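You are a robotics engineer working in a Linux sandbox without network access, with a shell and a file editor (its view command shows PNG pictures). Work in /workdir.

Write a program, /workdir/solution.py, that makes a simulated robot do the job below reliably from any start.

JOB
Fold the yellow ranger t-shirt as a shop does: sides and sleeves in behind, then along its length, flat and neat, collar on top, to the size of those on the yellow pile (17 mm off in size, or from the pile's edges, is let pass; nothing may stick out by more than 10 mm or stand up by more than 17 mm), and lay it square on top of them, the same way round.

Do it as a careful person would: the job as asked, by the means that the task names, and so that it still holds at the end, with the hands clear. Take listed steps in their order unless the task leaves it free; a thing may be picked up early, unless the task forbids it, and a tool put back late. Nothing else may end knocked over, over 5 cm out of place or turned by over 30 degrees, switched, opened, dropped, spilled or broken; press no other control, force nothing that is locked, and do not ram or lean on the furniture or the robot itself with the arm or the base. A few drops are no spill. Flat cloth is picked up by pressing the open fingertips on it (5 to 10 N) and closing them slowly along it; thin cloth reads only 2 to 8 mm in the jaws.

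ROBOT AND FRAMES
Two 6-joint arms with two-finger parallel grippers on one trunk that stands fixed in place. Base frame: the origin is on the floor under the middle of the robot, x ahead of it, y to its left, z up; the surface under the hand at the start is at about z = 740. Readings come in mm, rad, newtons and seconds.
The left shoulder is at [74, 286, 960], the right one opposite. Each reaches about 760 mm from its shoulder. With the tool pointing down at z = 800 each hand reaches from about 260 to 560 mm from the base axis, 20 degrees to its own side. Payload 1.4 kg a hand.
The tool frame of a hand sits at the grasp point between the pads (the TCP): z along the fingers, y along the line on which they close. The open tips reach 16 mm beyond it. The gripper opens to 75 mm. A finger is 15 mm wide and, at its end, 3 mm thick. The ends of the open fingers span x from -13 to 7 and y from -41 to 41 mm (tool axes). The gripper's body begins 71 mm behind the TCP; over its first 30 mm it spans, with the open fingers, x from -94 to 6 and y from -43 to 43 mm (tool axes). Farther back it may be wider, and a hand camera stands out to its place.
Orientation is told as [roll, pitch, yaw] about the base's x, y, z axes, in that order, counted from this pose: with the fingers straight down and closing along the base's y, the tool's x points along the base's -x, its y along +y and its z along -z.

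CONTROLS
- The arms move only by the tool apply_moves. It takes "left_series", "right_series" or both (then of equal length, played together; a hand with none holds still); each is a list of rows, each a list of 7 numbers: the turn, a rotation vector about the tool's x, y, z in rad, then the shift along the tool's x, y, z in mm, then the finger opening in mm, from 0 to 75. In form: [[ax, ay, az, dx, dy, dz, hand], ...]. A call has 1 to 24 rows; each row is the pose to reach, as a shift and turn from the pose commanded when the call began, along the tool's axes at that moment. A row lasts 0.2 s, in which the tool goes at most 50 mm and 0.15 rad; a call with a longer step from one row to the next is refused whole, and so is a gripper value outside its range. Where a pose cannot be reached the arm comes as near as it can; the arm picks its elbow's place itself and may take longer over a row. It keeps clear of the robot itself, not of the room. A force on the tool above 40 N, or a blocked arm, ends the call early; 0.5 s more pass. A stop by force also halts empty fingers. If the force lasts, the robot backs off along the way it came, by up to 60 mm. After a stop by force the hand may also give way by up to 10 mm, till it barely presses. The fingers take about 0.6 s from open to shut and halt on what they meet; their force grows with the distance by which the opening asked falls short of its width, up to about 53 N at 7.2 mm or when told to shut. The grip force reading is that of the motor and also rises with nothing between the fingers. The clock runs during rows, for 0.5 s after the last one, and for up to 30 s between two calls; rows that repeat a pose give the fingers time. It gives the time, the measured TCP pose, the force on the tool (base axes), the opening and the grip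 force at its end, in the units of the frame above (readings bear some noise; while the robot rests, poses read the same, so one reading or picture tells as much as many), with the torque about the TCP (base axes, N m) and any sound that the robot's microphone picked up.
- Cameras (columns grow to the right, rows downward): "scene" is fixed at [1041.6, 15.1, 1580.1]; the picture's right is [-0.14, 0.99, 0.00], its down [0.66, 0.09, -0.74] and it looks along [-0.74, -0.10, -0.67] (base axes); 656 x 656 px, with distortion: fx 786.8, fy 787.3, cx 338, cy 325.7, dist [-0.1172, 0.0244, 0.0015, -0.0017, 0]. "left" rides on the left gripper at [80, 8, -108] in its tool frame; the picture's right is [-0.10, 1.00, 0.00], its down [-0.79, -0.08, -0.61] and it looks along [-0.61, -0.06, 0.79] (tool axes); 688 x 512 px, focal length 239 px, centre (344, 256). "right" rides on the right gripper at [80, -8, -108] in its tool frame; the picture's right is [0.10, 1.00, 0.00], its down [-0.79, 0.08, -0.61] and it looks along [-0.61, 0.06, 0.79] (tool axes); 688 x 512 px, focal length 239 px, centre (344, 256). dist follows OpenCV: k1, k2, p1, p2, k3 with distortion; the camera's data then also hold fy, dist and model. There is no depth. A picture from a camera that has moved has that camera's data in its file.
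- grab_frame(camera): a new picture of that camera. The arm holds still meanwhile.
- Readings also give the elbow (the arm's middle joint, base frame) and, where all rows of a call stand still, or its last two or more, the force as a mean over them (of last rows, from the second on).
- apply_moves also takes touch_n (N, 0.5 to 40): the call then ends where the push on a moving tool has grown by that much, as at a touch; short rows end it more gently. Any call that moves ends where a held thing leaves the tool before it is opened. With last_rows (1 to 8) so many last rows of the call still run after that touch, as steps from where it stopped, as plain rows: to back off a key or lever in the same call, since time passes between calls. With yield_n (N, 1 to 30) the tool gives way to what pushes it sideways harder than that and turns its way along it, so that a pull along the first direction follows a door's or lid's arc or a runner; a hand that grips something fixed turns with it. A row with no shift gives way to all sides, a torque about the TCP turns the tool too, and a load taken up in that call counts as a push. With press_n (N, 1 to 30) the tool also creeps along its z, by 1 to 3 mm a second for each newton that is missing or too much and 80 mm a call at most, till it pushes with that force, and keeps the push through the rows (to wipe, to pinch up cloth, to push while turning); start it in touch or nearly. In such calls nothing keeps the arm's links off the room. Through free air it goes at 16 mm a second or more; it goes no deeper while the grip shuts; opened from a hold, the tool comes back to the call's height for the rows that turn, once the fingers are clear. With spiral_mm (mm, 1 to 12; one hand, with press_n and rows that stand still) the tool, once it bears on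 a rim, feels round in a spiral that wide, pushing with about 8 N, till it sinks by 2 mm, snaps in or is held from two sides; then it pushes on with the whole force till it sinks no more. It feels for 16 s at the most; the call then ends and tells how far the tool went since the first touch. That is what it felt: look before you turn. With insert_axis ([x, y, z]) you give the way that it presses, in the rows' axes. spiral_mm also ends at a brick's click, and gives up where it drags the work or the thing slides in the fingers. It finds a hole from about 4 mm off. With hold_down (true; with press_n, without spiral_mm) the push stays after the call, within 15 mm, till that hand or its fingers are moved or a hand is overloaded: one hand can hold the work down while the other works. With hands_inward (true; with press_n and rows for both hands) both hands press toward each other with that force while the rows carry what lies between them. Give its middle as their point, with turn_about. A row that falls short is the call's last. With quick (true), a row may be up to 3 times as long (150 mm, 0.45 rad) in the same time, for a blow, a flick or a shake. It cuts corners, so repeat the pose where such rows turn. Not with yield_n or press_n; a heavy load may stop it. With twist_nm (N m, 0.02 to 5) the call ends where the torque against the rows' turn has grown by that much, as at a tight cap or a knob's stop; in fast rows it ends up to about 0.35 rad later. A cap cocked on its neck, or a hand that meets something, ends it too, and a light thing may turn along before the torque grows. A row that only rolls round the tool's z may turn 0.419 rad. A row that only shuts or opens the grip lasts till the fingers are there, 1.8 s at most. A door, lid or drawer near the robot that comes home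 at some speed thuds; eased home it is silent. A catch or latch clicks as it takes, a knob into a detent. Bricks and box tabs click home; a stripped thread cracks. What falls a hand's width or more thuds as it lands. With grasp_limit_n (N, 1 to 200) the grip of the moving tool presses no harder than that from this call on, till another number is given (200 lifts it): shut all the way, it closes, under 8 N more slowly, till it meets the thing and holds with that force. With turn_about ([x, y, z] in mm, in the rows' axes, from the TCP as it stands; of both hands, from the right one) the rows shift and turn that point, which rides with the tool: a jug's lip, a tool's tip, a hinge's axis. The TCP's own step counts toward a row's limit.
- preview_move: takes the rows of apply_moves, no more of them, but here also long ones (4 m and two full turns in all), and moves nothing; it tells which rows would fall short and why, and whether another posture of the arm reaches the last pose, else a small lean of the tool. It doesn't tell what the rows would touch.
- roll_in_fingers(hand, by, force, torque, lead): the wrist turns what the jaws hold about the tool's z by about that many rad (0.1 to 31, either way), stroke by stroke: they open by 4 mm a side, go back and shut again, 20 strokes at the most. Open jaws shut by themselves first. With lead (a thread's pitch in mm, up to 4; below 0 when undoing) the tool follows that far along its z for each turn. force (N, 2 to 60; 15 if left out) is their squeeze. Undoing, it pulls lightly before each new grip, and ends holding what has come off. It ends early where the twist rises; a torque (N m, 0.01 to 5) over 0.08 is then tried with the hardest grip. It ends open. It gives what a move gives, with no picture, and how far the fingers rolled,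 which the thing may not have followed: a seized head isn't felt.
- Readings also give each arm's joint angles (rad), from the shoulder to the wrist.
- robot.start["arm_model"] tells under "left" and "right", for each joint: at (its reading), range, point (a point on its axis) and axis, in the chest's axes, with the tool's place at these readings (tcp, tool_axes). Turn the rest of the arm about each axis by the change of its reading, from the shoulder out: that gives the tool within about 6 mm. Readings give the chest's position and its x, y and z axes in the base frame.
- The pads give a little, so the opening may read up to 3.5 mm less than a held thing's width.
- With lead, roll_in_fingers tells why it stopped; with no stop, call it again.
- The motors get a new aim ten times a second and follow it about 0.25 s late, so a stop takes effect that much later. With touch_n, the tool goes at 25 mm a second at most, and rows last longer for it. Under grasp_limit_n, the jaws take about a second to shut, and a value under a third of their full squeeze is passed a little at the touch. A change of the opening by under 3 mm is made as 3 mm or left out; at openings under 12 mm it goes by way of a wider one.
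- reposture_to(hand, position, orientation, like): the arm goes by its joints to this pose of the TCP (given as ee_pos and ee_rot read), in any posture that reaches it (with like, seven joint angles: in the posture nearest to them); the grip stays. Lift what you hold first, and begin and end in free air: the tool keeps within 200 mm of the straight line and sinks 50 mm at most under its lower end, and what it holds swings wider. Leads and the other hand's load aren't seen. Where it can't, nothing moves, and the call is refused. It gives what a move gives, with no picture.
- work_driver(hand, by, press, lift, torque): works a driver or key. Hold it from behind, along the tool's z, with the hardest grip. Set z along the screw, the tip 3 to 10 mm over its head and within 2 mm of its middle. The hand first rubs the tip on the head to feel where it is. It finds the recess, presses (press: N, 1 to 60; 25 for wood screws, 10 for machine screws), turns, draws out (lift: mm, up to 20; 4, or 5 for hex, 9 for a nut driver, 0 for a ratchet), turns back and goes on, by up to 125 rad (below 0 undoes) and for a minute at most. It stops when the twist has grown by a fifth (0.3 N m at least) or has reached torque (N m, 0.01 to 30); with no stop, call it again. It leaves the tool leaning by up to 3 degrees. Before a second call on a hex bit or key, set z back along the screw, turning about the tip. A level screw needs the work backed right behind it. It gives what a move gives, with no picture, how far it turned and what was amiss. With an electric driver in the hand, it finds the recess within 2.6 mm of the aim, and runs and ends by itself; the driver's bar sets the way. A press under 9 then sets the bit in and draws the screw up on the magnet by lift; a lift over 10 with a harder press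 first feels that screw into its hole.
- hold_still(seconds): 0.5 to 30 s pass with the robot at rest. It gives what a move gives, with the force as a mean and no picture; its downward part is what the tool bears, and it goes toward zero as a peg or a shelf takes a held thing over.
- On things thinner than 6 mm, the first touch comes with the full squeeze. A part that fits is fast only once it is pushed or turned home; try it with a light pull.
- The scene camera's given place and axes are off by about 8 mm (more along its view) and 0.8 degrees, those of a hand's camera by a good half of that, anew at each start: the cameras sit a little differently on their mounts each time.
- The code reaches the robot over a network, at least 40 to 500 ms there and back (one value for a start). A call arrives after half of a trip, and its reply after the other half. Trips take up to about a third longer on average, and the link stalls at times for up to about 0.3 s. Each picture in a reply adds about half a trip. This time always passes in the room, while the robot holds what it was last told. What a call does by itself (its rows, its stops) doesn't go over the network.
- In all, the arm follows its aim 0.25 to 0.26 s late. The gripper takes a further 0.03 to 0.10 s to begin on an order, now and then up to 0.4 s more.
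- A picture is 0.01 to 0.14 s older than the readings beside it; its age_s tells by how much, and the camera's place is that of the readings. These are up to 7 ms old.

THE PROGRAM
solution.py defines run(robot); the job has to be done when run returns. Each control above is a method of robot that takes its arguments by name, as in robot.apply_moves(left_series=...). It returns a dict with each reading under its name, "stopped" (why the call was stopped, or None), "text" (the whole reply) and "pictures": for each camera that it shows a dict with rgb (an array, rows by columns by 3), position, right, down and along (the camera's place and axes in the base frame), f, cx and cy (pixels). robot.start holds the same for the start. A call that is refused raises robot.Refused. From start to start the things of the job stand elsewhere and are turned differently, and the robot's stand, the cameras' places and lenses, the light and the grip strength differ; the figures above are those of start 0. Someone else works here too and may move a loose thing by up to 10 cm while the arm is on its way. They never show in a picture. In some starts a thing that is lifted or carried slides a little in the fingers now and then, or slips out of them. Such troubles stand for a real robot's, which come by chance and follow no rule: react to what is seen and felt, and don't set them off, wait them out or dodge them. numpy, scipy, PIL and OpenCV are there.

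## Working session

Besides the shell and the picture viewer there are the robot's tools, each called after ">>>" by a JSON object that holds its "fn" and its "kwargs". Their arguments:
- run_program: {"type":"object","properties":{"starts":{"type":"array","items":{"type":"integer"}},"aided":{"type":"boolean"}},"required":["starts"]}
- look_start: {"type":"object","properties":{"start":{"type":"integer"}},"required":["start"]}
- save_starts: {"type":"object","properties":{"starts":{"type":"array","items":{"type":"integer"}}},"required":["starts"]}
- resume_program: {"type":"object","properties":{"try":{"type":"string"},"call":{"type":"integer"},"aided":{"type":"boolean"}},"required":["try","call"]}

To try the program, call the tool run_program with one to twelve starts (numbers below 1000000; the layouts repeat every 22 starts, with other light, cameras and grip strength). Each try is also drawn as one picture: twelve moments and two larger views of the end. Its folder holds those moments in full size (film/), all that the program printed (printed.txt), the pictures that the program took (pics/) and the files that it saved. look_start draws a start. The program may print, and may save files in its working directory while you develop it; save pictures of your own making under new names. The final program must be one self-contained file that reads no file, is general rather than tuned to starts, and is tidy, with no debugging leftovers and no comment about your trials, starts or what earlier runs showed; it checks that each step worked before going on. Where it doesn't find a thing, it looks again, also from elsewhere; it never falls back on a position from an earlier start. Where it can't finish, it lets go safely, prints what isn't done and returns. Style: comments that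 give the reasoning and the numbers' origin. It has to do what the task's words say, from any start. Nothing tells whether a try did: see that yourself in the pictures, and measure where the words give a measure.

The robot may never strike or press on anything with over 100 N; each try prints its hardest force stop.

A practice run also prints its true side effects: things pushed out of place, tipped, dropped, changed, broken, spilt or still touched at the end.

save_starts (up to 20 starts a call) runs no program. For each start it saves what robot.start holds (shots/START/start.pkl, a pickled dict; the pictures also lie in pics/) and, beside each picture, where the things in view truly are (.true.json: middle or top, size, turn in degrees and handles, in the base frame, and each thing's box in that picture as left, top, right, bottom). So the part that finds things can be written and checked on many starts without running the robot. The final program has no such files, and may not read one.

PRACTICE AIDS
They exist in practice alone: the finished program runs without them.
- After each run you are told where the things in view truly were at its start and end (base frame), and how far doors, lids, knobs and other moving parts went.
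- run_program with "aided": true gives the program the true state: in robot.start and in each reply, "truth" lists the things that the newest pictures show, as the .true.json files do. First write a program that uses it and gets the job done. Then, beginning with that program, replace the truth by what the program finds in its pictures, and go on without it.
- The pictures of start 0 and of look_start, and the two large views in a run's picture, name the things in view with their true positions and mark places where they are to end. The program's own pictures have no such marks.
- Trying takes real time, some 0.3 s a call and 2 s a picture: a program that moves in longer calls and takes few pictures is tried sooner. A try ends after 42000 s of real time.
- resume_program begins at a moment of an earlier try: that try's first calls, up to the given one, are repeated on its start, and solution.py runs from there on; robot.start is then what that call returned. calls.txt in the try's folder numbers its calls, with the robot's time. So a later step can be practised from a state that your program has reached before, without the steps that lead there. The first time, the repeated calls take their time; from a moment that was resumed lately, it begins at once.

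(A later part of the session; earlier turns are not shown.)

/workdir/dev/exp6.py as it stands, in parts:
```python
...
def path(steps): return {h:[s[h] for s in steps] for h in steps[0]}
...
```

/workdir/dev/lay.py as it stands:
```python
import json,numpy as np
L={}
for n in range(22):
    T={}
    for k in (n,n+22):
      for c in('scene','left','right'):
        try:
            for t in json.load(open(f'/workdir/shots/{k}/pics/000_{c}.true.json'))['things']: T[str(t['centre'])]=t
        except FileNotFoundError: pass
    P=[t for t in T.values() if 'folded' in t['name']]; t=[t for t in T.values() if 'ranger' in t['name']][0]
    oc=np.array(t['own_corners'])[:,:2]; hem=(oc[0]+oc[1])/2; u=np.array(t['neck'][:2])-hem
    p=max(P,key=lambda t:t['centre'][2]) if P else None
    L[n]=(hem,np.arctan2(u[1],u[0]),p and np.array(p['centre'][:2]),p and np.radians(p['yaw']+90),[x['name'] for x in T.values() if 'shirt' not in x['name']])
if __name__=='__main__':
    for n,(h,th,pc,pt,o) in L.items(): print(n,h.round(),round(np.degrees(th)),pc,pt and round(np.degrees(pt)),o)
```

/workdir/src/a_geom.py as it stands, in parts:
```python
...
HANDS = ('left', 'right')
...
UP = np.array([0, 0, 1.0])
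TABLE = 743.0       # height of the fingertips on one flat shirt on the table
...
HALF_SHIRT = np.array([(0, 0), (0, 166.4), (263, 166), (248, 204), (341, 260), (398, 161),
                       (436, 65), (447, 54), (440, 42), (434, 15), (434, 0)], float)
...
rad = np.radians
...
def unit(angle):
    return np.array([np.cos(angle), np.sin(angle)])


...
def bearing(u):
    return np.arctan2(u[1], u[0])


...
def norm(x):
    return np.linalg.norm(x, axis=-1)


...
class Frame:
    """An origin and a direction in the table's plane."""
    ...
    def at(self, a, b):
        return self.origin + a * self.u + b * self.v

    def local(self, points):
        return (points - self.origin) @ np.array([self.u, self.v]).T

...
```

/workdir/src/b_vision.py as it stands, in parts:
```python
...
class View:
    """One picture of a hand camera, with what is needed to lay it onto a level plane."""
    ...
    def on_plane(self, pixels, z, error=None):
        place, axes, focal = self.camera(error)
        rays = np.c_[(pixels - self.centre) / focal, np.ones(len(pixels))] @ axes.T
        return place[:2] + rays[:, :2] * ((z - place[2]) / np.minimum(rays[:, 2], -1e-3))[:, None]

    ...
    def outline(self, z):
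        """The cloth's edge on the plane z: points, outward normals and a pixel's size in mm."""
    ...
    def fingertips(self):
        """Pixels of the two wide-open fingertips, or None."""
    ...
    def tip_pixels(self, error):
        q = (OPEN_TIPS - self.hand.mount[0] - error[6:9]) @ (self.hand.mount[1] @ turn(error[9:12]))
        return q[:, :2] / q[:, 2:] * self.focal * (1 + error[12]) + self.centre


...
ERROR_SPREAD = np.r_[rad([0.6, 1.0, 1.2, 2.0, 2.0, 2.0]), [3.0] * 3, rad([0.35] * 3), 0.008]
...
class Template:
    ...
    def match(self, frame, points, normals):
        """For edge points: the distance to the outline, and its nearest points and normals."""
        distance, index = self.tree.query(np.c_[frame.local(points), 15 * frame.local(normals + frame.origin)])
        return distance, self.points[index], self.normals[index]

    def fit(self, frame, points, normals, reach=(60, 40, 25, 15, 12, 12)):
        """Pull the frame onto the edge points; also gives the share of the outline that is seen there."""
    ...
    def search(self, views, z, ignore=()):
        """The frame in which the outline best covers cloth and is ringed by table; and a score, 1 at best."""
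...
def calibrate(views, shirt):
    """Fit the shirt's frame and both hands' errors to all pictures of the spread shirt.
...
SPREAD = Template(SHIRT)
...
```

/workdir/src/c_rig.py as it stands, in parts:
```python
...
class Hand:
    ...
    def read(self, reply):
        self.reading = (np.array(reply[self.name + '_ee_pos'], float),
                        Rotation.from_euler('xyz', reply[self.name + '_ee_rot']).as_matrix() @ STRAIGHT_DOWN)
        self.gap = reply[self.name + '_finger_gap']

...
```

>>> {"fn": "run_program", "kwargs": {"starts": [44,45,47,48,50,51,55,56,58,59,63,64], "aided": true}}

```text
start 44: the program ran to its end; ended at 33 s after 36 calls; force stops 0; side effects: none; picture: runs/016_start44/film.png
truly, at the start (base frame, mm): yellow ranger t-shirt middle [431.0, -85.0, 742.0], its own corners (two of the hem, then the upper outer ends) [[186.0, 62.0, 742.0], [214.0, -270.0, 742.0], [566.0, -327.0, 743.0], [524.0, 176.0, 743.0]], the middle of its top edge [633.0, -68.0, 742.0], 100% lying open; folded yellow t-shirt middle [354.0, -588.0, 792.0], turned -120.0 degrees; folded yellow t-shirt middle [359.0, -590.0, 771.0], turned -119.0 degrees; folded yellow t-shirt middle [356.0, -583.0, 750.0], turned -122.0 degrees
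truly, at the end (base frame, mm): yellow ranger t-shirt middle [431.0, -85.0, 742.0], its own corners (two of the hem, then the upper outer ends) [[186.0, 62.0, 742.0], [214.0, -270.0, 742.0], [566.0, -327.0, 743.0], [524.0, 176.0, 743.0]], the middle of its top edge [633.0, -68.0, 742.0], 100% lying open; folded yellow t-shirt middle [354.0, -588.0, 792.0], turned -120.0 degrees; folded yellow t-shirt middle [359.0, -590.0, 771.0], turned -119.0 degrees; folded yellow t-shirt middle [356.0, -583.0, 750.0], turned -122.0 degrees

start 45: the program ran to its end; ended at 33 s after 36 calls; force stops 0; side effects: none; picture: runs/016_start45/film.png
truly, at the start (base frame, mm): yellow ranger t-shirt middle [494.0, -44.0, 742.0], its own corners (two of the hem, then the upper outer ends) [[234.0, 72.0, 742.0], [301.0, -254.0, 742.0], [657.0, -268.0, 743.0], [555.0, 226.0, 743.0]], the middle of its top edge [693.0, -3.0, 742.0], 100% lying open; folded yellow t-shirt middle [363.0, -487.0, 792.0], turned -61.0 degrees; folded yellow t-shirt middle [372.0, -488.0, 771.0], turned -60.0 degrees; folded yellow t-shirt middle [365.0, -487.0, 750.0], turned -62.0 degrees
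truly, at the end (base frame, mm): yellow ranger t-shirt middle [494.0, -44.0, 742.0], its own corners (two of the hem, then the upper outer ends) [[234.0, 72.0, 742.0], [301.0, -254.0, 742.0], [657.0, -268.0, 743.0], [555.0, 226.0, 743.0]], the middle of its top edge [693.0, -3.0, 742.0], 100% lying open; folded yellow t-shirt middle [363.0, -487.0, 792.0], turned -61.0 degrees; folded yellow t-shirt middle [372.0, -488.0, 771.0], turned -60.0 degrees; folded yellow t-shirt middle [365.0, -487.0, 750.0], turned -62.0 degrees

start 47: the program ran to its end; ended at 45 s after 36 calls; force stops 0; side effects: none; picture: runs/016_start47/film.png
truly, at the start (base frame, mm): yellow ranger t-shirt middle [441.0, 60.0, 742.0], its own corners (two of the hem, then the upper outer ends) [[234.0, 256.0, 742.0], [189.0, -74.0, 742.0], [520.0, -205.0, 741.0], [587.0, 294.0, 743.0]], the middle of its top edge [642.0, 33.0, 742.0], 100% lying open; folded yellow t-shirt middle [442.0, -307.0, 793.0], turned -72.0 degrees; folded yellow t-shirt middle [453.0, -305.0, 772.0], turned -71.0 degrees; folded yellow t-shirt middle [446.0, -300.0, 751.0], turned -74.0 degrees
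truly, at the end (base frame, mm): yellow ranger t-shirt middle [441.0, 60.0, 742.0], its own corners (two of the hem, then the upper outer ends) [[234.0, 256.0, 742.0], [189.0, -74.0, 742.0], [520.0, -205.0, 741.0], [587.0, 294.0, 743.0]], the middle of its top edge [642.0, 33.0, 742.0], 100% lying open; folded yellow t-shirt middle [442.0, -307.0, 793.0], turned -72.0 degrees; folded yellow t-shirt middle [453.0, -305.0, 772.0], turned -71.0 degrees; folded yellow t-shirt middle [446.0, -300.0, 751.0], turned -74.0 degrees

start 48: the program ran to its end; ended at 39 s after 37 calls; force stops 0; side effects: none; picture: runs/016_start48/film.png
truly, at the start (base frame, mm): yellow ranger t-shirt middle [421.0, -91.0, 742.0], its own corners (two of the hem, then the upper outer ends) [[186.0, 70.0, 742.0], [193.0, -263.0, 742.0], [541.0, -341.0, 743.0], [530.0, 164.0, 743.0]], the middle of its top edge [624.0, -87.0, 742.0], 100% lying open; folded yellow t-shirt middle [298.0, -412.0, 792.0], turned -92.0 degrees; folded yellow t-shirt middle [308.0, -415.0, 771.0], turned -91.0 degrees; folded yellow t-shirt middle [302.0, -411.0, 750.0], turned -94.0 degrees
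truly, at the end (base frame, mm): yellow ranger t-shirt middle [421.0, -91.0, 742.0], its own corners (two of the hem, then the upper outer ends) [[186.0, 70.0, 742.0], [193.0, -263.0, 742.0], [541.0, -341.0, 743.0], [530.0, 164.0, 743.0]], the middle of its top edge [624.0, -87.0, 742.0], 100% lying open; folded yellow t-shirt middle [298.0, -412.0, 792.0], turned -92.0 degrees; folded yellow t-shirt middle [308.0, -415.0, 771.0], turned -91.0 degrees; folded yellow t-shirt middle [302.0, -411.0, 750.0], turned -94.0 degrees

start 50: the program ran to its end; ended at 37 s after 36 calls; force stops 0; side effects: none; picture: runs/016_start50/film.png
truly, at the start (base frame, mm): yellow ranger t-shirt middle [406.0, 2.0, 742.0], its own corners (two of the hem, then the upper outer ends) [[170.0, 161.0, 742.0], [180.0, -172.0, 742.0], [529.0, -247.0, 743.0], [513.0, 258.0, 743.0]], the middle of its top edge [609.0, 8.0, 742.0], 100% lying open; folded yellow t-shirt middle [380.0, -442.0, 792.0], turned -113.0 degrees; folded yellow t-shirt middle [387.0, -446.0, 771.0], turned -112.0 degrees; folded yellow t-shirt middle [383.0, -437.0, 750.0], turned -114.0 degrees
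truly, at the end (base frame, mm): yellow ranger t-shirt middle [406.0, 2.0, 742.0], its own corners (two of the hem, then the upper outer ends) [[170.0, 161.0, 742.0], [180.0, -172.0, 742.0], [529.0, -247.0, 743.0], [513.0, 258.0, 743.0]], the middle of its top edge [609.0, 8.0, 742.0], 100% lying open; folded yellow t-shirt middle [380.0, -442.0, 792.0], turned -113.0 degrees; folded yellow t-shirt middle [387.0, -446.0, 771.0], turned -112.0 degrees; folded yellow t-shirt middle [383.0, -437.0, 750.0], turned -114.0 degrees

start 51: the program ran to its end; ended at 39 s after 36 calls; force stops 0; side effects: none; picture: runs/016_start51/film.png
truly, at the start (base frame, mm): yellow ranger t-shirt middle [519.0, -52.0, 742.0], its own corners (two of the hem, then the upper outer ends) [[252.0, 50.0, 742.0], [338.0, -272.0, 742.0], [694.0, -266.0, 743.0], [565.0, 222.0, 743.0]], the middle of its top edge [715.0, 0.0, 742.0], 100% lying open; folded yellow t-shirt middle [412.0, -484.0, 792.0], turned -102.0 degrees; folded yellow t-shirt middle [421.0, -495.0, 771.0], turned -101.0 degrees; folded yellow t-shirt middle [416.0, -487.0, 750.0], turned -103.0 degrees
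truly, at the end (base frame, mm): yellow ranger t-shirt middle [519.0, -52.0, 742.0], its own corners (two of the hem, then the upper outer ends) [[252.0, 50.0, 742.0], [338.0, -272.0, 742.0], [694.0, -266.0, 743.0], [565.0, 222.0, 743.0]], the middle of its top edge [715.0, 0.0, 742.0], 100% lying open; folded yellow t-shirt middle [412.0, -484.0, 792.0], turned -102.0 degrees; folded yellow t-shirt middle [421.0, -495.0, 771.0], turned -101.0 degrees; folded yellow t-shirt middle [416.0, -487.0, 750.0], turned -103.0 degrees

start 55: the program ran to its end; ended at 32 s after 36 calls; force stops 0; side effects: none; picture: runs/016_start55/film.png
truly, at the start (base frame, mm): yellow ranger t-shirt middle [512.0, 94.0, 742.0], its own corners (two of the hem, then the upper outer ends) [[244.0, 191.0, 742.0], [334.0, -129.0, 742.0], [691.0, -118.0, 743.0], [554.0, 367.0, 743.0]], the middle of its top edge [707.0, 148.0, 742.0], 100% lying open; folded yellow t-shirt middle [376.0, -346.0, 792.0], turned -101.0 degrees; folded yellow t-shirt middle [385.0, -357.0, 771.0], turned -100.0 degrees; folded yellow t-shirt middle [380.0, -349.0, 750.0], turned -102.0 degrees
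truly, at the end (base frame, mm): yellow ranger t-shirt middle [512.0, 94.0, 742.0], its own corners (two of the hem, then the upper outer ends) [[244.0, 191.0, 742.0], [334.0, -129.0, 742.0], [691.0, -118.0, 743.0], [554.0, 367.0, 743.0]], the middle of its top edge [707.0, 148.0, 742.0], 100% lying open; folded yellow t-shirt middle [376.0, -346.0, 792.0], turned -101.0 degrees; folded yellow t-shirt middle [385.0, -357.0, 771.0], turned -100.0 degrees; folded yellow t-shirt middle [380.0, -349.0, 750.0], turned -102.0 degrees

start 56: the program ran to its end; ended at 40 s after 36 calls; force stops 0; side effects: none; picture: runs/016_start56/film.png
truly, at the start (base frame, mm): yellow ranger t-shirt middle [429.0, 111.0, 742.0], its own corners (two of the hem, then the upper outer ends) [[207.0, 289.0, 742.0], [189.0, -43.0, 742.0], [530.0, -147.0, 743.0], [557.0, 356.0, 743.0]], the middle of its top edge [632.0, 100.0, 742.0], 100% lying open; folded yellow t-shirt middle [442.0, -366.0, 792.0], turned -95.0 degrees; folded yellow t-shirt middle [452.0, -372.0, 771.0], turned -94.0 degrees; folded yellow t-shirt middle [446.0, -368.0, 750.0], turned -96.0 degrees
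truly, at the end (base frame, mm): yellow ranger t-shirt middle [429.0, 111.0, 742.0], its own corners (two of the hem, then the upper outer ends) [[207.0, 289.0, 742.0], [189.0, -43.0, 742.0], [530.0, -147.0, 743.0], [557.0, 356.0, 743.0]], the middle of its top edge [632.0, 100.0, 742.0], 100% lying open; folded yellow t-shirt middle [442.0, -366.0, 792.0], turned -95.0 degrees; folded yellow t-shirt middle [452.0, -372.0, 771.0], turned -94.0 degrees; folded yellow t-shirt middle [446.0, -368.0, 750.0], turned -96.0 degrees

start 58: the program ran to its end; ended at 32 s after 36 calls; force stops 0; side effects: none; picture: runs/016_start58/film.png
truly, at the start (base frame, mm): yellow ranger t-shirt middle [537.0, 94.0, 742.0], its own corners (two of the hem, then the upper outer ends) [[278.0, 213.0, 742.0], [342.0, -114.0, 742.0], [698.0, -132.0, 743.0], [601.0, 364.0, 743.0]], the middle of its top edge [736.0, 133.0, 742.0], 100% lying open; folded yellow t-shirt middle [400.0, -286.0, 792.0], turned -84.0 degrees; folded yellow t-shirt middle [412.0, -282.0, 771.0], turned -83.0 degrees; folded yellow t-shirt middle [406.0, -279.0, 750.0], turned -86.0 degrees
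truly, at the end (base frame, mm): yellow ranger t-shirt middle [537.0, 94.0, 742.0], its own corners (two of the hem, then the upper outer ends) [[278.0, 213.0, 742.0], [342.0, -114.0, 742.0], [698.0, -132.0, 743.0], [601.0, 364.0, 743.0]], the middle of its top edge [736.0, 133.0, 742.0], 100% lying open; folded yellow t-shirt middle [400.0, -286.0, 792.0], turned -84.0 degrees; folded yellow t-shirt middle [412.0, -282.0, 771.0], turned -83.0 degrees; folded yellow t-shirt middle [406.0, -279.0, 750.0], turned -86.0 degrees

start 59: the program ran to its end; ended at 40 s after 36 calls; force stops 0; side effects: none; picture: runs/016_start59/film.png
truly, at the start (base frame, mm): yellow ranger t-shirt middle [418.0, -136.0, 742.0], its own corners (two of the hem, then the upper outer ends) [[179.0, 20.0, 742.0], [194.0, -313.0, 742.0], [544.0, -383.0, 743.0], [521.0, 121.0, 743.0]], the middle of its top edge [621.0, -127.0, 742.0], 100% lying open; folded yellow t-shirt middle [389.0, -618.0, 792.0], turned -71.0 degrees; folded yellow t-shirt middle [400.0, -617.0, 771.0], turned -70.0 degrees; folded yellow t-shirt middle [393.0, -612.0, 750.0], turned -72.0 degrees
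truly, at the end (base frame, mm): yellow ranger t-shirt middle [418.0, -136.0, 742.0], its own corners (two of the hem, then the upper outer ends) [[179.0, 20.0, 742.0], [194.0, -313.0, 742.0], [544.0, -383.0, 743.0], [521.0, 121.0, 743.0]], the middle of its top edge [621.0, -127.0, 742.0], 100% lying open; folded yellow t-shirt middle [389.0, -618.0, 792.0], turned -71.0 degrees; folded yellow t-shirt middle [400.0, -617.0, 771.0], turned -70.0 degrees; folded yellow t-shirt middle [393.0, -612.0, 750.0], turned -72.0 degrees

start 63: the program ran to its end; ended at 29 s after 28 calls; force stops 1, the hardest at 40 N; side effects: none; picture: runs/016_start63/film.png
truly, at the start (base frame, mm): yellow ranger t-shirt middle [541.0, -52.0, 742.0], its own corners (two of the hem, then the upper outer ends) [[324.0, 134.0, 742.0], [296.0, -198.0, 742.0], [634.0, -313.0, 743.0], [676.0, 190.0, 743.0]], the middle of its top edge [743.0, -69.0, 742.0], 100% lying open; folded yellow t-shirt middle [500.0, -491.0, 792.0], turned -122.0 degrees; folded yellow t-shirt middle [505.0, -494.0, 771.0], turned -121.0 degrees; folded yellow t-shirt middle [503.0, -487.0, 750.0], turned -123.0 degrees
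truly, at the end (base frame, mm): yellow ranger t-shirt middle [542.0, -53.0, 742.0], its own corners (two of the hem, then the upper outer ends) [[328.0, 131.0, 742.0], [301.0, -200.0, 742.0], [636.0, -309.0, 742.0], [663.0, 184.0, 745.0]], the middle of its top edge [744.0, -66.0, 742.0], 100% lying open
EXC row 1 steps farther than a row can; nothing moved

start 64: the program ran to its end; ended at 31 s after 36 calls; force stops 0; side effects: none; picture: runs/016_start64/film.png
truly, at the start (base frame, mm): yellow ranger t-shirt middle [492.0, -115.0, 742.0], its own corners (two of the hem, then the upper outer ends) [[211.0, -67.0, 742.0], [356.0, -366.0, 742.0], [705.0, -292.0, 743.0], [484.0, 162.0, 743.0]], the middle of its top edge [674.0, -27.0, 742.0], 100% lying open; folded yellow t-shirt middle [494.0, -552.0, 792.0], turned -103.0 degrees; folded yellow t-shirt middle [503.0, -563.0, 771.0], turned -102.0 degrees; folded yellow t-shirt middle [498.0, -554.0, 750.0], turned -105.0 degrees
truly, at the end (base frame, mm): yellow ranger t-shirt middle [492.0, -115.0, 742.0], its own corners (two of the hem, then the upper outer ends) [[211.0, -67.0, 742.0], [356.0, -366.0, 742.0], [705.0, -292.0, 743.0], [484.0, 162.0, 743.0]], the middle of its top edge [674.0, -27.0, 742.0], 100% lying open; folded yellow t-shirt middle [494.0, -552.0, 792.0], turned -103.0 degrees; folded yellow t-shirt middle [503.0, -563.0, 771.0], turned -102.0 degrees; folded yellow t-shirt middle [498.0, -554.0, 750.0], turned -105.0 degrees
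```

```bash
cd /workdir && grep -v TRUE runs/016_start63/log.txt | cut -c1-220 | head -40; grep -hE "REFUSED|PATH" runs/016_*/log.txt | cut -c1-150; cat > /tmp/t.py <<'E'
import pickle,json,time,glob,sys
exec(open('/workdir/src/a_geom.py').read()+open('/workdir/src/b_vision.py').read())
np.set_printoptions(precision=1,suppress=True,linewidth=190)
sys.path.insert(0,'/workdir/dev')
from lay import L
class H:
    def __init__(s,name): s.name=name; s.error=np.zeros(13)
    def recalibrate(s,e): s.error=e
def load(n,b='016'):
    P=pickle.load(open(f'/workdir/runs/{b}_start{n}/pics.pkl','rb')); hs={h:H(h) for h in HANDS}; V=[]
    for name,cam,p in P:
        if cam=='scene': continue
        hs[cam].mount=p['mount']; v=View(hs[cam],{**p['raw'],'rgb':p['rgb']}); v.name=name; v.p=p; V.append(v)
    return hs,V
if __name__=='__main__':
  for n in (44,45,47,48,50,51,55,56,58,59,63,64):
    hs,V=load(n); hem,th,pc,pth,_=L[n%22]
    cal=V[:2]+V[2:6]+V[9:13]
    f,sc=SPREAD.search(V[:2],TABLE); f=calibrate(V[:2],f); t0=time.process_time(); f=calibrate(cal,f)
    print(n,'shirt',f.at(220,0)-hem-220*unit(th),round(np.degrees(f.angle-th),1),'t%.1f'%(time.process_time()-t0))
    for h in hs.values():
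        o=[]
        for v in V:
            if v.hand is h and v.name=='hover':
                pts,nn,sz=v.outline(TABLE); tip=v.p['key'][:2]; use=(norm(pts-tip)<130)&(sz<3); g,_=SPREAD.fit(f,pts[use],nn[use],(25,15,12)); o.append(g.local(tip)-f.local(tip))
        e=h.error; print('   ',h.name[0],np.degrees(e[:6]),e[6:9],np.degrees(e[9:12]),round(e[12]*100,1),'hover',*o)
E
python3 /tmp/t.py
```

```text
  1.9 w   1 park/jump | r 301,-430,1003 e 1,0,-7 F -2,2,-4 g 75.0  
  3.3 w   3 main/jump | l 406,-11,1019 e -1,1,0 F -6,8,-6 g 75.0  
  5.3 w   6 main/jump | l 474,55,1026 e 1,1,3 F -8,3,-2 g 75.0  
  7.3 w   9 main/jump | l 659,-42,865 e 3,-1,9 F -5,3,1 g 75.0  
  9.1 w  25 main/jump | l 415,-208,856 e -14,-8,-13 F 7,-12,2 g 75.0  
  9.1 w  27 REFUSED jump left [ 7.3625e+02 -1.2126e+02  7.9300e+02 -2.7300e+00  9.2000e-01 -5.7000e-01] -0.22231823825937794
  9.1 w  27 PATH slack left -0.22
 13.7 w  41 main/jump | l 662,-142,798 e -33,-11,-6 F -7,5,1 g 75.0 stopped in row 13 (left hand): the arm was blocked; the commanded pose ['left hand out of reach, approached as far as the arm can: row 12 (row 12: the a
 13.7 w  52 REFUSED jump left [ 4.9491e+02 -2.9289e+02  7.9300e+02 -4.1200e+00  1.4000e-01 -1.9000e-01] -1.1445588505883488
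 13.7 w  52 PATH slack left -1.14
 15.9 w  67 main/jump | l 655,-145,789 e 15,18,-8 F -3,4,-1 g 75.0 stopped in row 2 (left hand): the force on the tool passed its limit a 
 17.7 w  77 main/jump | l 719,-117,848 e 6,3,15 F -29,17,10 g 75.0  
 20.6 w  90 park/jump | l 319,435,1004 e 19,5,-6 F 7,1,1 g 75.0  
 22.3 w  91 main/jump | r 420,-60,1034 e -2,3,3 F -8,-7,-7 g 75.0  
 24.3 w  93 main/jump | r 472,-148,1026 e 1,-1,-5 F 10,1,5 g 75.0  
 26.1 w  95 main/jump | r 574,42,858 e -8,1,-9 F -10,-3,-3 g 75.0  
 27.8 w  98 main/jump | r 351,60,872 e -7,4,-13 F -4,-4,-3 g 75.0  
 27.8 w  99 REFUSED jump right [ 6.2357e+02  1.3507e+02  7.9300e+02 -2.7300e+00  2.1000e-01  1.6000e-01] -0.9322717036322421
 27.8 w  99 PATH slack right -1.12
 27.8 w  99 Traceback (most recent call last):
  File "solution.py", line 442, in jump
    self.take_in(self.robot.reposture_to(
                 ~~~~~~~~~~~~~~~~~~~~~~~^
        hand=hand.name, position=p.tolist(),
        ^^^^^^^^^^^^^^^^^^^^^^^^^^^^^^^^^^^^
        orientation=Rotation.from_matrix(R @ STRAIGHT_DOWN).as_euler('xyz').tolist()))
        ^^^^^^^^^^^^^^^^^^^^^^^^^^^^^^^^^^^^^^^^^^^^^^^^^^^^^^^^^^^^^^^^^^^^^^^^^^^^^
           ~~~~~~~~~~~~^^
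Refused: it found no way there; nothing moved

During handling of the above exception, another exception occurred:

Traceback (most recent call last):
  File "solution.py", line 562, in run
    try: main(robot)
         ~~~~^^^^^^^
44 shirt [ -3.7 -10.1] -2.0 t1.8
    l [-1.2  0.1  0.3 -3.   1.5 -0.9] [-5.9  3.8 10.2] [-0.5 -0.6  0. ] -1.4 hover [-0.3  3.1] [ 6.3 -5.9] [ 3.5 -0.6]
    r [-3.   3.7 -4.2  6.2 -1.4  1.2] [ 2.1 -2.8 -2.8] [-0.5  0.2 -0.1] -2.1 hover [-5.5 -1.4] [ 1.7 10. ] [-0.5  0.3]
45 shirt [-2.   9.2] 1.0 t1.6
    l [ 0.5  0.9 -0.7  1.7 -1.8  0.9] [-2.7 -0.8  2.8] [-0.5  0.2  0.6] -1.7 hover [-0.8  2.8] [-0.7 -2.1] [2.8 2. ]
    r [ 1.3  0.7 -1.5 -0.1 -0.2 -0.4] [ 3.9  4.3 -0.8] [-0.5  0.3 -0.5] -0.8 hover [-4.1 -0.4] [-1.2  3.1] [-2.2  2.4]
47 shirt [-6.7 -3.8] -1.1 t1.9
    l [-1.   0.6 -1.5  1.7 -1.7 -1.5] [ 1.8  3.2 -2.4] [-0.6  0.   0. ] -1.7 hover [-6.   1.3] [ 0.  -3.7] [-2.9  3. ]
    r [-1.8  1.6 -1.2  4.2 -1.3  2.6] [-0.8  3.8  2.3] [-0.3  0.5  0.1] -1.4 hover [ 0.1 -4.1] [-0.   1.6] [ 3.5 -4.2]
48 shirt [-6.6 -1.3] -0.1 t1.7
    l [-0.3  1.2 -1.6  2.   0.  -0.6] [-9.6 -2.8 11.9] [-0.8 -0.2  0.1] -0.2 hover [-1.1  2.5] [ 0.1 -2.2] [4.7 3.3]
    r [ 0.3  0.7 -1.6  2.6  1.6  1.2] [ 1.   2.4 -1. ] [-1.1 -0.3  0. ] -1.0 hover [-5.5 -0.8] [-2.   3.2] [-0.3 -2.9]
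50 shirt [  0.4 -16.1] -2.4 t1.6
    l [-1.8  0.7 -1.2 -2.2  0.6 -3.3] [-0.6  4.8  0.2] [-0.8  0.3  0.2] -1.9 hover [-3.2  2.6] [-0.8 -3.9] [3.1 5. ]
    r [-2.2  0.9 -1.1  3.3  1.7  1.3] [-6.3 -2.5  9.2] [-0.3 -0.1  0.3] -1.0 hover [-2.1 -4.1] [-1.5  3.3] [ 1.8 -3. ]
51 shirt [ 4.5 18.3] 2.4 t1.7
    l [ 1.8  0.8 -0.8  2.5 -1.6 -0.2] [-1.1  1.1  7.4] [-0.4 -0.3  0.1] -0.9 hover [-0.4  3.4] [-0.7 -0.8] [4.7 4.5]
    r [ 2.1  0.7 -1.1 -3.1 -1.3 -2.2] [ 1.3  1.4 -2.5] [-0.5  0.2 -0.4] -0.6 hover [-2.4 -0.1] [4.9 3.3] [-2.9  6.3]
55 shirt [10.7 -5.4] -0.6 t1.7
    l [ 0.3  1.1 -2.5 -0.6  1.6 -1. ] [-4.2  2.3 -3.2] [-0.7  0.5  0.2] -1.3 hover [-3.5  5.5] [ 0.2 -2.7] [0.4 7.4]
    r [-1.   0.5 -0.7 -0.9 -0.4  1.8] [ 0.5 -1.1  6.2] [-1.2  0.9  0.3] -1.2 hover [-0.3 -0.7] [-0.5  4.1] [ 0.2 -1.2]
56 shirt [ 9.3 -6.4] -0.7 t1.7
    l [-0.4  0.7 -1.9 -1.8  1.6  1.1] [-0.7  1.2  8.8] [-0.5 -0.2  0.1] -1.0 hover [-5.7  0.5] [-1.5 -3.5] [ 0.1 -0.6]
    r [-1.5  0.5 -0.2 -0.5 -0.9  0.8] [ 2.4  1.1 -4.3] [-0.8  0.4  0.2] -2.3 hover [-0.5 -3.6] [0.1 1.5] [ 3.3 -4.2]
58 shirt [-1.6  7.3] 0.7 t1.8
    l [ 1.3  0.5 -1.3  2.1 -0.1  0.1] [ 1.6 -0.5 -2. ] [-0.7  0.   0.1] -2.0 hover [-4.2  3.5] [-1.5 -4.7] [1. 6.]
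    r [ 0.7  0.2 -0.3 -0.7  0.6  1.4] [-2.  -0.7  2. ] [-0.5  0.3  0.2] -0.9 hover [-1.5  0.6] [-0.1  5.4] [ 0.6 -0.2]
59 shirt [-9.9 -3.4] -1.7 t1.7
    l [-0.8 -0.4  0.7 -0.4  1.2  2.7] [ 3.4  3.  -0.1] [-1.3 -0.1  0.2] -1.7 hover [0.3 2.3] [ 0.6 -0.6] [4.4 2.5]
    r [-1.9  1.2 -1.4  4.2 -1.1  5.3] [ 4.1 -2.7  5.2] [-0.3  0.   0.1] -1.2 hover [-5.   1.1] [-2.4  4.5] [1.3 2.2]
63 shirt [3.4 4.7] -152.3 t1.7
    l [ 1.8  2.  -2.1  7.1 -2.2 -2.5] [-0.7 -1.6 -0.4] [-0.2  0.1  0.1] 0.4 hover [-11.1  -8.6] [23.4 -7.1] [-9.5  1. ]
    r [ 1.4  0.4 -0.1 -0.4 -0.8  5.2] [ 3.8 -2.3 -1.3] [-0.4  0.1  0.2] -1.0 hover
64 shirt [-17.4 -19.9] -2.8 t1.7
    l [-3.1  0.7 -0.7 -1.4 -0.2  5.3] [-0.2  0.9  7.3] [-0.1 -0.3  0.2] -0.7 hover [1.2 2.7] [ 0.6 -1.7] [5.9 1. ]
    r [-2.6  1.1 -0.6  5.5 -0.6 -3. ] [ 4.8 -0.7 -1.5] [-0.6  0.3 -0.3] -1.3 hover [ 5.5 -1.7] [-20.2   1.2] [21.7  0.3]
```

```bash
cd /workdir && cp /tmp/t.py dev/ld.py && cat > /tmp/m.py <<'E'
import sys; sys.path.insert(0,'/workdir/dev')
from ld import *
ims=[]
for n,idx in ((63,(0,1)),(56,(2,8)),(64,(14,15))):
    hs,V=load(n)
    for i in idx:
        v=V[i]; im=v.p['rgb'][...,::-1].copy(); im[v.cloth]=im[v.cloth]*[1,1,.6]; im[v.bare]=im[v.bare]*[1,.8,.8]
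        for x,y in v.edge: im[int(round(y)),int(round(x))]=(0,0,255)
        ims.append(im[:400])
    if n==63: print(V[0].p['rgb'][100:200:20,300], V[1].p['rgb'][100:200:20,450])
cv2.imwrite('dev/m.png',np.vstack([np.hstack(ims[i:i+2]) for i in (0,2,4)]))
E
python3 /tmp/m.py
```

```text
[[148 135 124]
 [153 142 126]
 [160 149 134]
 [148 139 124]
 [160 123  52]] [[149 119  54]
 [155 126  59]
 [147 118  54]
 [159 129  62]
 [138 109  51]]
```

View /workdir/dev/m.png

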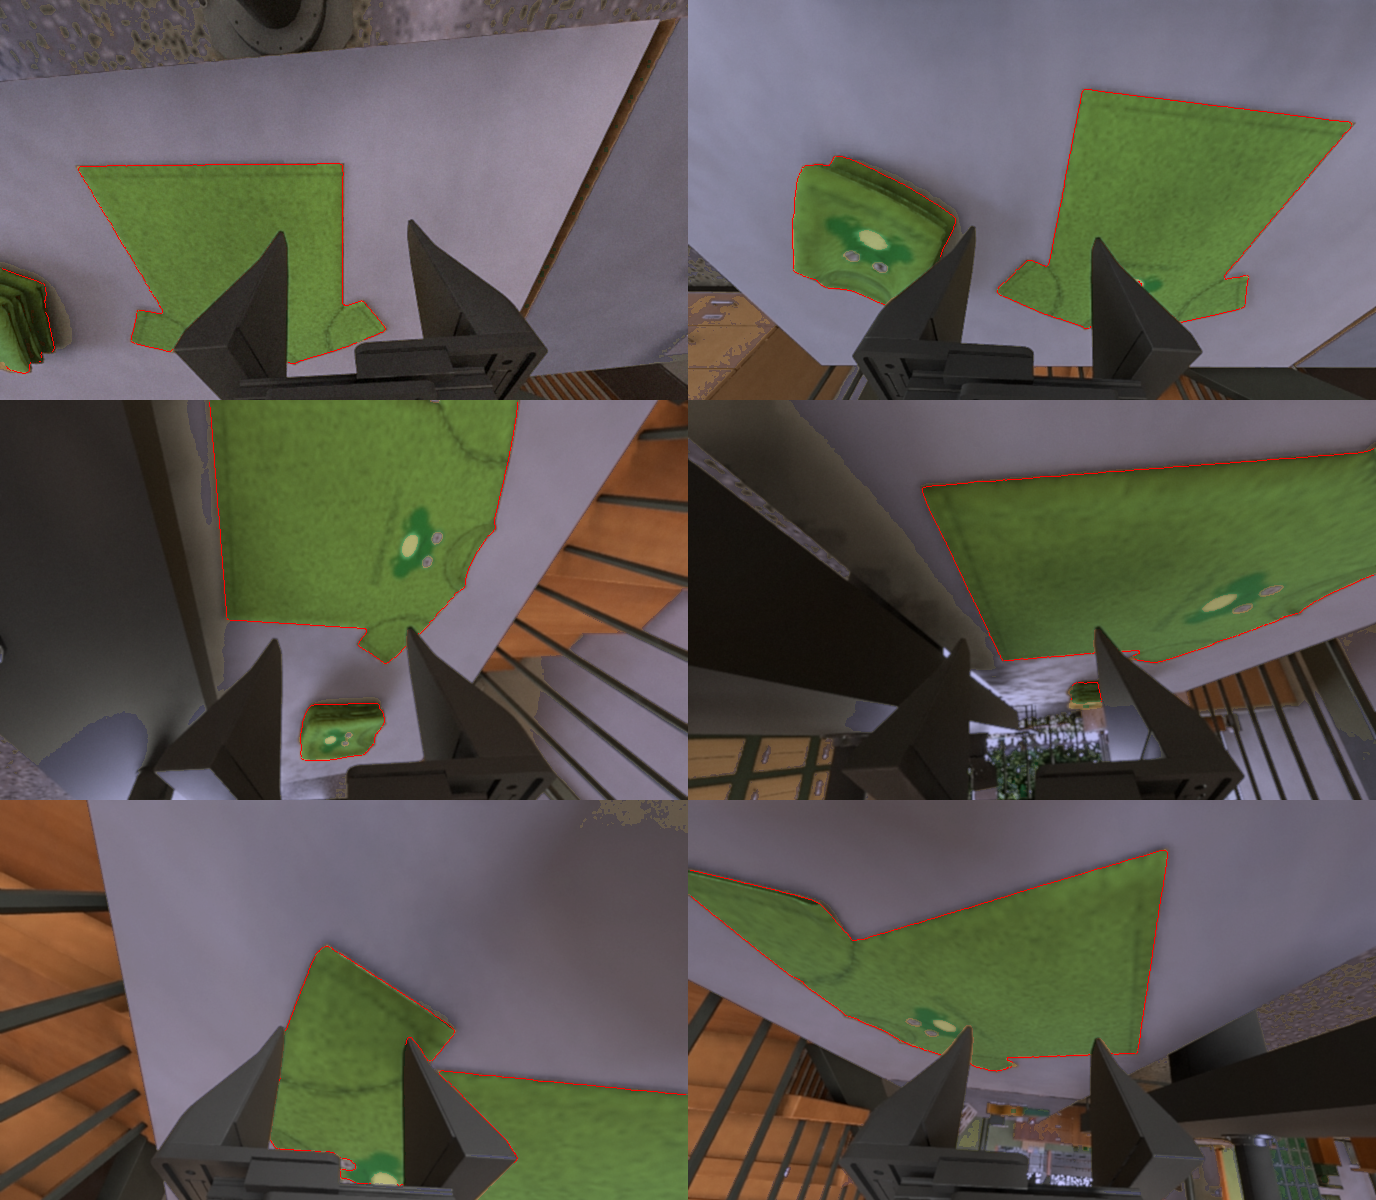

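```bash
cd /workdir && cat > dev/glob1.py <<'E'
import sys; sys.path.insert(0,'/workdir/dev')
from ld import *
from scipy.sparse import lil_matrix
runs=(44,45,47,48,50,51,55,56,58,59,64)
data=[]
for n in runs:
    hs,V=load(n); hem,th,pc,pth,_=L[n%22]
    f,sc=SPREAD.search(V[:2],TABLE); f=calibrate(V[:2],f); f=calibrate(V[:16],f)
    t=[t for v in V for t in (v.p['truth'] or []) if 'ranger' in t['name']][0]; oc=np.array(t['own_corners'])[:,:2]
    T=Frame(hem,bearing(oc[0]-oc[1])-np.pi/2)
    for h in HANDS:
        vs=[]
        for v in V[:16]:
            if v.hand.name!=h: continue
            pts,nn,sz=v.outline(TABLE); d,near,fac=SPREAD.match(f,pts,nn); use=np.nonzero((d<12)&(sz<6))[0]; use=use[::max(1,len(use)//90)]
            hp=HALF_SHIRT; q=near[use]*1; sg=np.sign(q[:,1]); q[:,1]=abs(q[:,1]); a=hp[:-1];dd=np.diff(hp,axis=0); tt=np.clip(((q[:,None]-a)*dd).sum(2)/(dd*dd).sum(1),0,1); seg=norm(q[:,None]-a-tt[...,None]*dd).argmin(1)
            ax,pt=v.joints; p,R=v.tool; ctool=p+R@[-35,0,-110]; cf=(pt[2]+pt[3])/2; cu=(pt[1]+pt[2])/2
            def tq(j,ms): return sum(m*np.cross(c-pt[j],-UP)@ax[j] for m,c in ms)/100
            tau=np.array([0,tq(1,[(1,ctool),(.7,pt[3]),(.7,cf),(1,cu)])/3,tq(2,[(1,ctool),(.7,pt[3]),(.7,cf)])/2,tq(3,[(1,ctool),(.3,pt[4])]),tq(4,[(1,ctool)]),tq(5,[(1,ctool)])])
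            vs.append(dict(v=v,px=v.edge[use],out=v.outward[use],sz=sz[use],seg=seg,sg=sg,tau=tau,tip=v.fingertips()))
        data.append((n,h,T,vs,hs[h].error.copy()))
G0=np.zeros(10+3+3+2+2+18+1)
def res(G,E,d):
    n,h,T,vs,_=d; o=[]; hp=HALF_SHIRT.copy(); hp[2:11][:, :]+=G[20:38].reshape(9,2); hp[10,1]=0
    e=E*ERROR_SPREAD; e[12]+=G[10]/100; e[9:12]+=rad(G[13:16])*([1,1,1] if h=='left' else [1,-1,-1])
    for w in vs:
        v=w['v']; x=e.copy(); x[1:6]+=rad(G[:5]*w['tau'][1:]+G[5:10]*np.tanh(w['tau'][1:]*6))
        px=w['px']+w['out']*G[12]; r=(px-v.centre)/239; px=v.centre+239*r*(1+G[11]/100*(r*r).sum(1))[:,None]+G[18:20]
        q=T.local(v.on_plane(px,TABLE+G[38],x)); q[:,1]*=w['sg']; a=hp[w['seg']]; dd=hp[w['seg']+1]-a; dd/=norm(dd)[:,None]
        o.append(((q-a)[:,1]*dd[:,0]-(q-a)[:,0]*dd[:,1])/(w['sz']+.7)*.6)
        if w['tip'] is not None: o.append((v.tip_pixels(x)+[[G[16],G[17]],[-G[16],G[17]]]-w['tip']).ravel()*.4)
    return np.concatenate(o+[E])
import sys
off=[int(i) for i in sys.argv[1:]]
mask=np.ones(len(G0)); mask[off]=0
Gs=np.r_[[3]*5,[2]*5,3,3,2,[2]*3,5,5,5,5,[4]*18,3]
def fun(x):
    G=x[:len(G0)]*mask; return np.concatenate([res(G,x[len(G0)+13*i:][:13],d) for i,d in enumerate(data)]+[x[:len(G0)]/Gs])
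x=np.r_[G0,np.zeros(13*len(data))]; sizes=[len(res(G0,np.zeros(13),d)) for d in data]
S=lil_matrix((sum(sizes)+len(G0),len(x))); S[:,:len(G0)]=1; k=0
for i,m in enumerate(sizes): S[k:k+m,len(G0)+13*i:len(G0)+13*i+13]=1; k+=m
from scipy.optimize._numdiff import approx_derivative
for it in range(7):
    r=fun(x); J=approx_derivative(fun,x,method='2-point',abs_step=1e-4,sparsity=S).toarray(); w=1/(1+(r/(.6 if it>1 else 5))**2)**.25
    k=0
    for m in sizes: w[k+m-13:k+m]=1; k+=m
    w[k:]=1
    x=x-np.linalg.lstsq(J*w[:,None],r*w,rcond=None)[0]
r=fun(x); print('med',np.median(abs(r)).round(3),'rms',np.sqrt(np.mean(r**2)).round(3))
np.set_printoptions(precision=2); G=x[:len(G0)]*mask
print('compl',G[:5],'backlash',G[5:10],'f,k1,bias',G[10:13],'rot',G[13:16],'tip',G[16:18],'pp',G[18:20],'z',G[38]); print((HALF_SHIRT[2:11]+G[20:38].reshape(9,2)).round(1).tolist())
E=x[len(G0):].reshape(-1,13)*ERROR_SPREAD*np.r_[[57.3]*6,[1]*3,[57.3]*3,100]; print('mean',E.mean(0)); print('std ',E.std(0))
print('tau',np.mean([w['tau'] for d in data for w in d[3]],0),np.std([w['tau'] for d in data for w in d[3]],0))
E
time python3 dev/glob1.py; python3 dev/glob1.py 5 6 7 8 9 18 19 38 11
```

```text
med 0.418 rms 0.842
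compl [ 0.12 -0.34  1.17 -2.85 -0.12] backlash [-0.28  0.85 -0.13  1.   -0.24] f,k1,bias [-1.03 -0.31  0.15] rot [0.35 0.02 0.14] tip [-0.35 -0.34] pp [0.11 1.48] z -1.3808849900220743
[[265.3, 167.1], [248.1, 204.8], [342.1, 263.4], [398.7, 166.4], [437.4, 68.1], [449.3, 54.2], [441.4, 39.3], [436.0, 13.9], [435.4, 0.0]]
mean [-0.13 -0.    0.01 -0.24  0.    0.43 -1.48  0.32  0.78  0.    0.14  0.21 -0.  ]
std  [0.74 1.3  2.15 2.9  1.49 2.18 4.   3.07 5.37 0.45 0.24 0.56 0.81]
tau [ 0.    2.88  2.46  0.1  -0.01  0.  ] [0.   0.77 0.23 0.27 0.14 0.02]
med 0.431 rms 0.85
compl [ 0.14 -0.41  0.69  1.18 -0.09] backlash [-0. -0. -0. -0. -0.] f,k1,bias [-0.85 -0.    0.48] rot [0.09 0.05 0.08] tip [-0.25  2.17] pp [-0.  0.] z -0.0
[[264.5, 167.2], [247.5, 204.4], [341.9, 263.3], [399.0, 166.3], [437.4, 68.8], [449.5, 54.3], [441.4, 38.7], [436.3, 13.4], [435.7, 0.0]]
mean [-0.12 -0.43  1.04 -0.16  0.01  0.42 -2.11  0.34  0.23  0.    0.15  0.2  -0.  ]
std  [0.72 1.31 2.18 2.92 1.47 2.17 3.99 3.07 5.29 0.45 0.25 0.56 0.79]
tau [ 0.    2.88  2.46  0.1  -0.01  0.  ] [0.   0.77 0.23 0.27 0.14 0.02]
real	0m33.550s
user	0m49.615s
sys	0m1.122s
```

```bash
cd /workdir && cat >> dev/glob1.py <<'E'
if 1:
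  for i,d in enumerate(data[:12]):
    n,h,T,vs,_=d; o=[]; o2=[]
    for w in vs:
        dd=(n,h,T,[dict(w,tip=None)],None); Ei=x[len(G0)+13*i:][:13]
        r0=res(G,Ei,dd)[:-13]; s=least_squares(lambda z:np.r_[res(G,Ei+z,dd)[:-13],z*2],np.zeros(13),loss='soft_l1',f_scale=.5,max_nfev=8)
        o.append('%.2f>%.2f'%(np.median(abs(r0)),np.median(abs(s.fun[:-13]))))
        v=w['v']; c=np.array([[344,150.]]); e=Ei*ERROR_SPREAD; dz=v.on_plane(c,743,e+s.x*ERROR_SPREAD)-v.on_plane(c,743,e); o2.append('%d,%d'%tuple(dz[0].round()))
    print(n,h[0],*o,'|',*o2); print('      ',(Ei*ERROR_SPREAD*np.r_[[57.3]*6,[1]*3,[57.3]*3,100]).round(1))
E
python3 dev/glob1.py 5 6 7 8 9 18 19 38 11 | tail -24
```

```text
44 l 0.41>0.09 0.38>0.14 0.56>0.12 0.58>0.14 0.97>0.13 0.89>0.12 0.32>0.18 0.50>0.08 | -4,0 0,-1 3,-1 -2,0 -5,4 -4,1 1,1 1,-2
       [ 0.1 -0.8  1.4 -2.6  1.9 -0.3 -4.3  3.7  8.  -0.4 -0.1 -0.2  0.7]
44 r 0.90>0.08 1.23>0.13 0.53>0.12 0.41>0.11 0.53>0.07 0.52>0.09 1.75>0.11 0.27>0.09 | 4,5 2,-6 -2,2 3,0 -2,-2 0,-1 6,5 0,-1
       [-1.1  2.5 -2.7  4.9 -0.7  0.6 -0.9 -5.3 -5.3  0.4  0.3  0.8 -0.4]
45 l 0.32>0.04 0.42>0.06 0.19>0.10 0.54>0.07 0.35>0.10 0.29>0.12 0.70>0.13 0.40>0.08 | 0,2 1,0 -1,-1 2,-1 0,-1 2,0 2,-2 4,3
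       [-0.4 -0.2  1.   0.4 -2.2  1.1 -6.7  0.   1.7  0.5  0.2 -0.  -0.2]
45 r 0.20>0.05 0.22>0.12 0.23>0.07 0.17>0.09 0.37>0.09 0.30>0.06 0.40>0.14 0.34>0.07 | 0,-1 0,1 1,0 -1,0 -2,-1 -1,-1 -2,-1 1,1
       [-0.1 -1.5  2.2 -1.6 -0.5 -0.7  1.   6.  -1.3  0.   0.1 -0.8  0.1]
47 l 0.31>0.08 0.29>0.12 0.21>0.13 0.59>0.11 0.22>0.12 0.27>0.11 0.39>0.16 0.23>0.11 | 0,1 1,1 0,0 1,-1 -1,1 0,0 0,0 0,0
       [-0.1 -1.3  1.7 -0.4 -1.4 -1.6 -0.7  2.3 -4.9  0.3  0.2  0.1 -0.4]
47 r 0.55>0.09 0.45>0.09 0.59>0.22 0.51>0.11 0.59>0.19 0.82>0.05 1.59>0.15 0.64>0.06 | 2,-2 -1,1 -2,4 2,0 2,4 4,-1 5,5 4,-3
       [-2.2  0.4  1.7  1.9 -1.3  1.6 -6.7  3.5  2.5  0.4  0.3  0.5 -1.8]
48 l 0.23>0.07 0.24>0.05 0.21>0.09 0.24>0.09 0.24>0.08 0.41>0.13 0.37>0.12 0.37>0.06 | 0,1 -1,-1 -1,-1 1,0 0,-2 1,0 1,-1 3,2
       [  0.2   0.3   0.6   0.3  -0.2  -0.1 -12.5  -2.5   9.8  -0.1   0.1  -0.3   0.2]
48 r 0.29>0.07 0.59>0.08 0.17>0.11 0.70>0.07 0.34>0.09 0.47>0.08 0.23>0.10 0.24>0.08 | 0,-1 1,-3 -1,0 2,1 1,-1 0,1 1,0 0,0
       [ 0.4 -0.7  0.4  1.2  1.9  1.2 -1.1  1.2 -3.8 -0.2 -0.1  0.4  0.7]
50 l 0.52>0.10 0.66>0.13 0.33>0.09 0.70>0.15 0.59>0.12 0.72>0.12 1.77>0.24 0.51>0.07 | -3,0 -3,-1 1,1 -2,2 -4,3 -2,1 -6,2 0,-1
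       [ 0.5 -1.   2.6 -3.5  1.4 -3.   2.1  1.8 -6.6 -0.6  0.8  1.   0.1]
50 r 0.99>0.13 0.70>0.10 0.40>0.16 0.29>0.09 0.63>0.10 0.81>0.08 0.84>0.17 0.69>0.06 | 1,4 0,-2 -1,2 1,1 2,2 2,-1 1,3 1,-3
       [ 0.1  1.  -0.4  1.7  2.3  1.4 -9.9 -6.5  5.5  0.7  0.2  1.  -0.3]
51 l 0.36>0.06 0.39>0.11 0.24>0.09 0.52>0.06 0.42>0.12 0.67>0.16 0.82>0.13 0.47>0.10 | 1,2 1,0 0,-1 1,-1 1,-2 2,0 3,-2 5,4
       [ 0.2 -0.5  1.5  0.7 -1.8 -0.2 -5.   1.6  6.7  0.5 -0.3 -0.3  0.1]
51 r 0.65>0.05 0.63>0.17 0.42>0.14 0.50>0.13 1.26>0.13 0.45>0.08 0.81>0.15 0.47>0.05 | 1,0 -1,5 2,1 -5,-1 -6,-3 -1,-1 1,-1 0,1
       [-0.2 -2.9  4.7 -4.8 -1.9 -2.2 -2.4  4.1 -0.5 -0.2 -0.1 -1.  -0.4]
```

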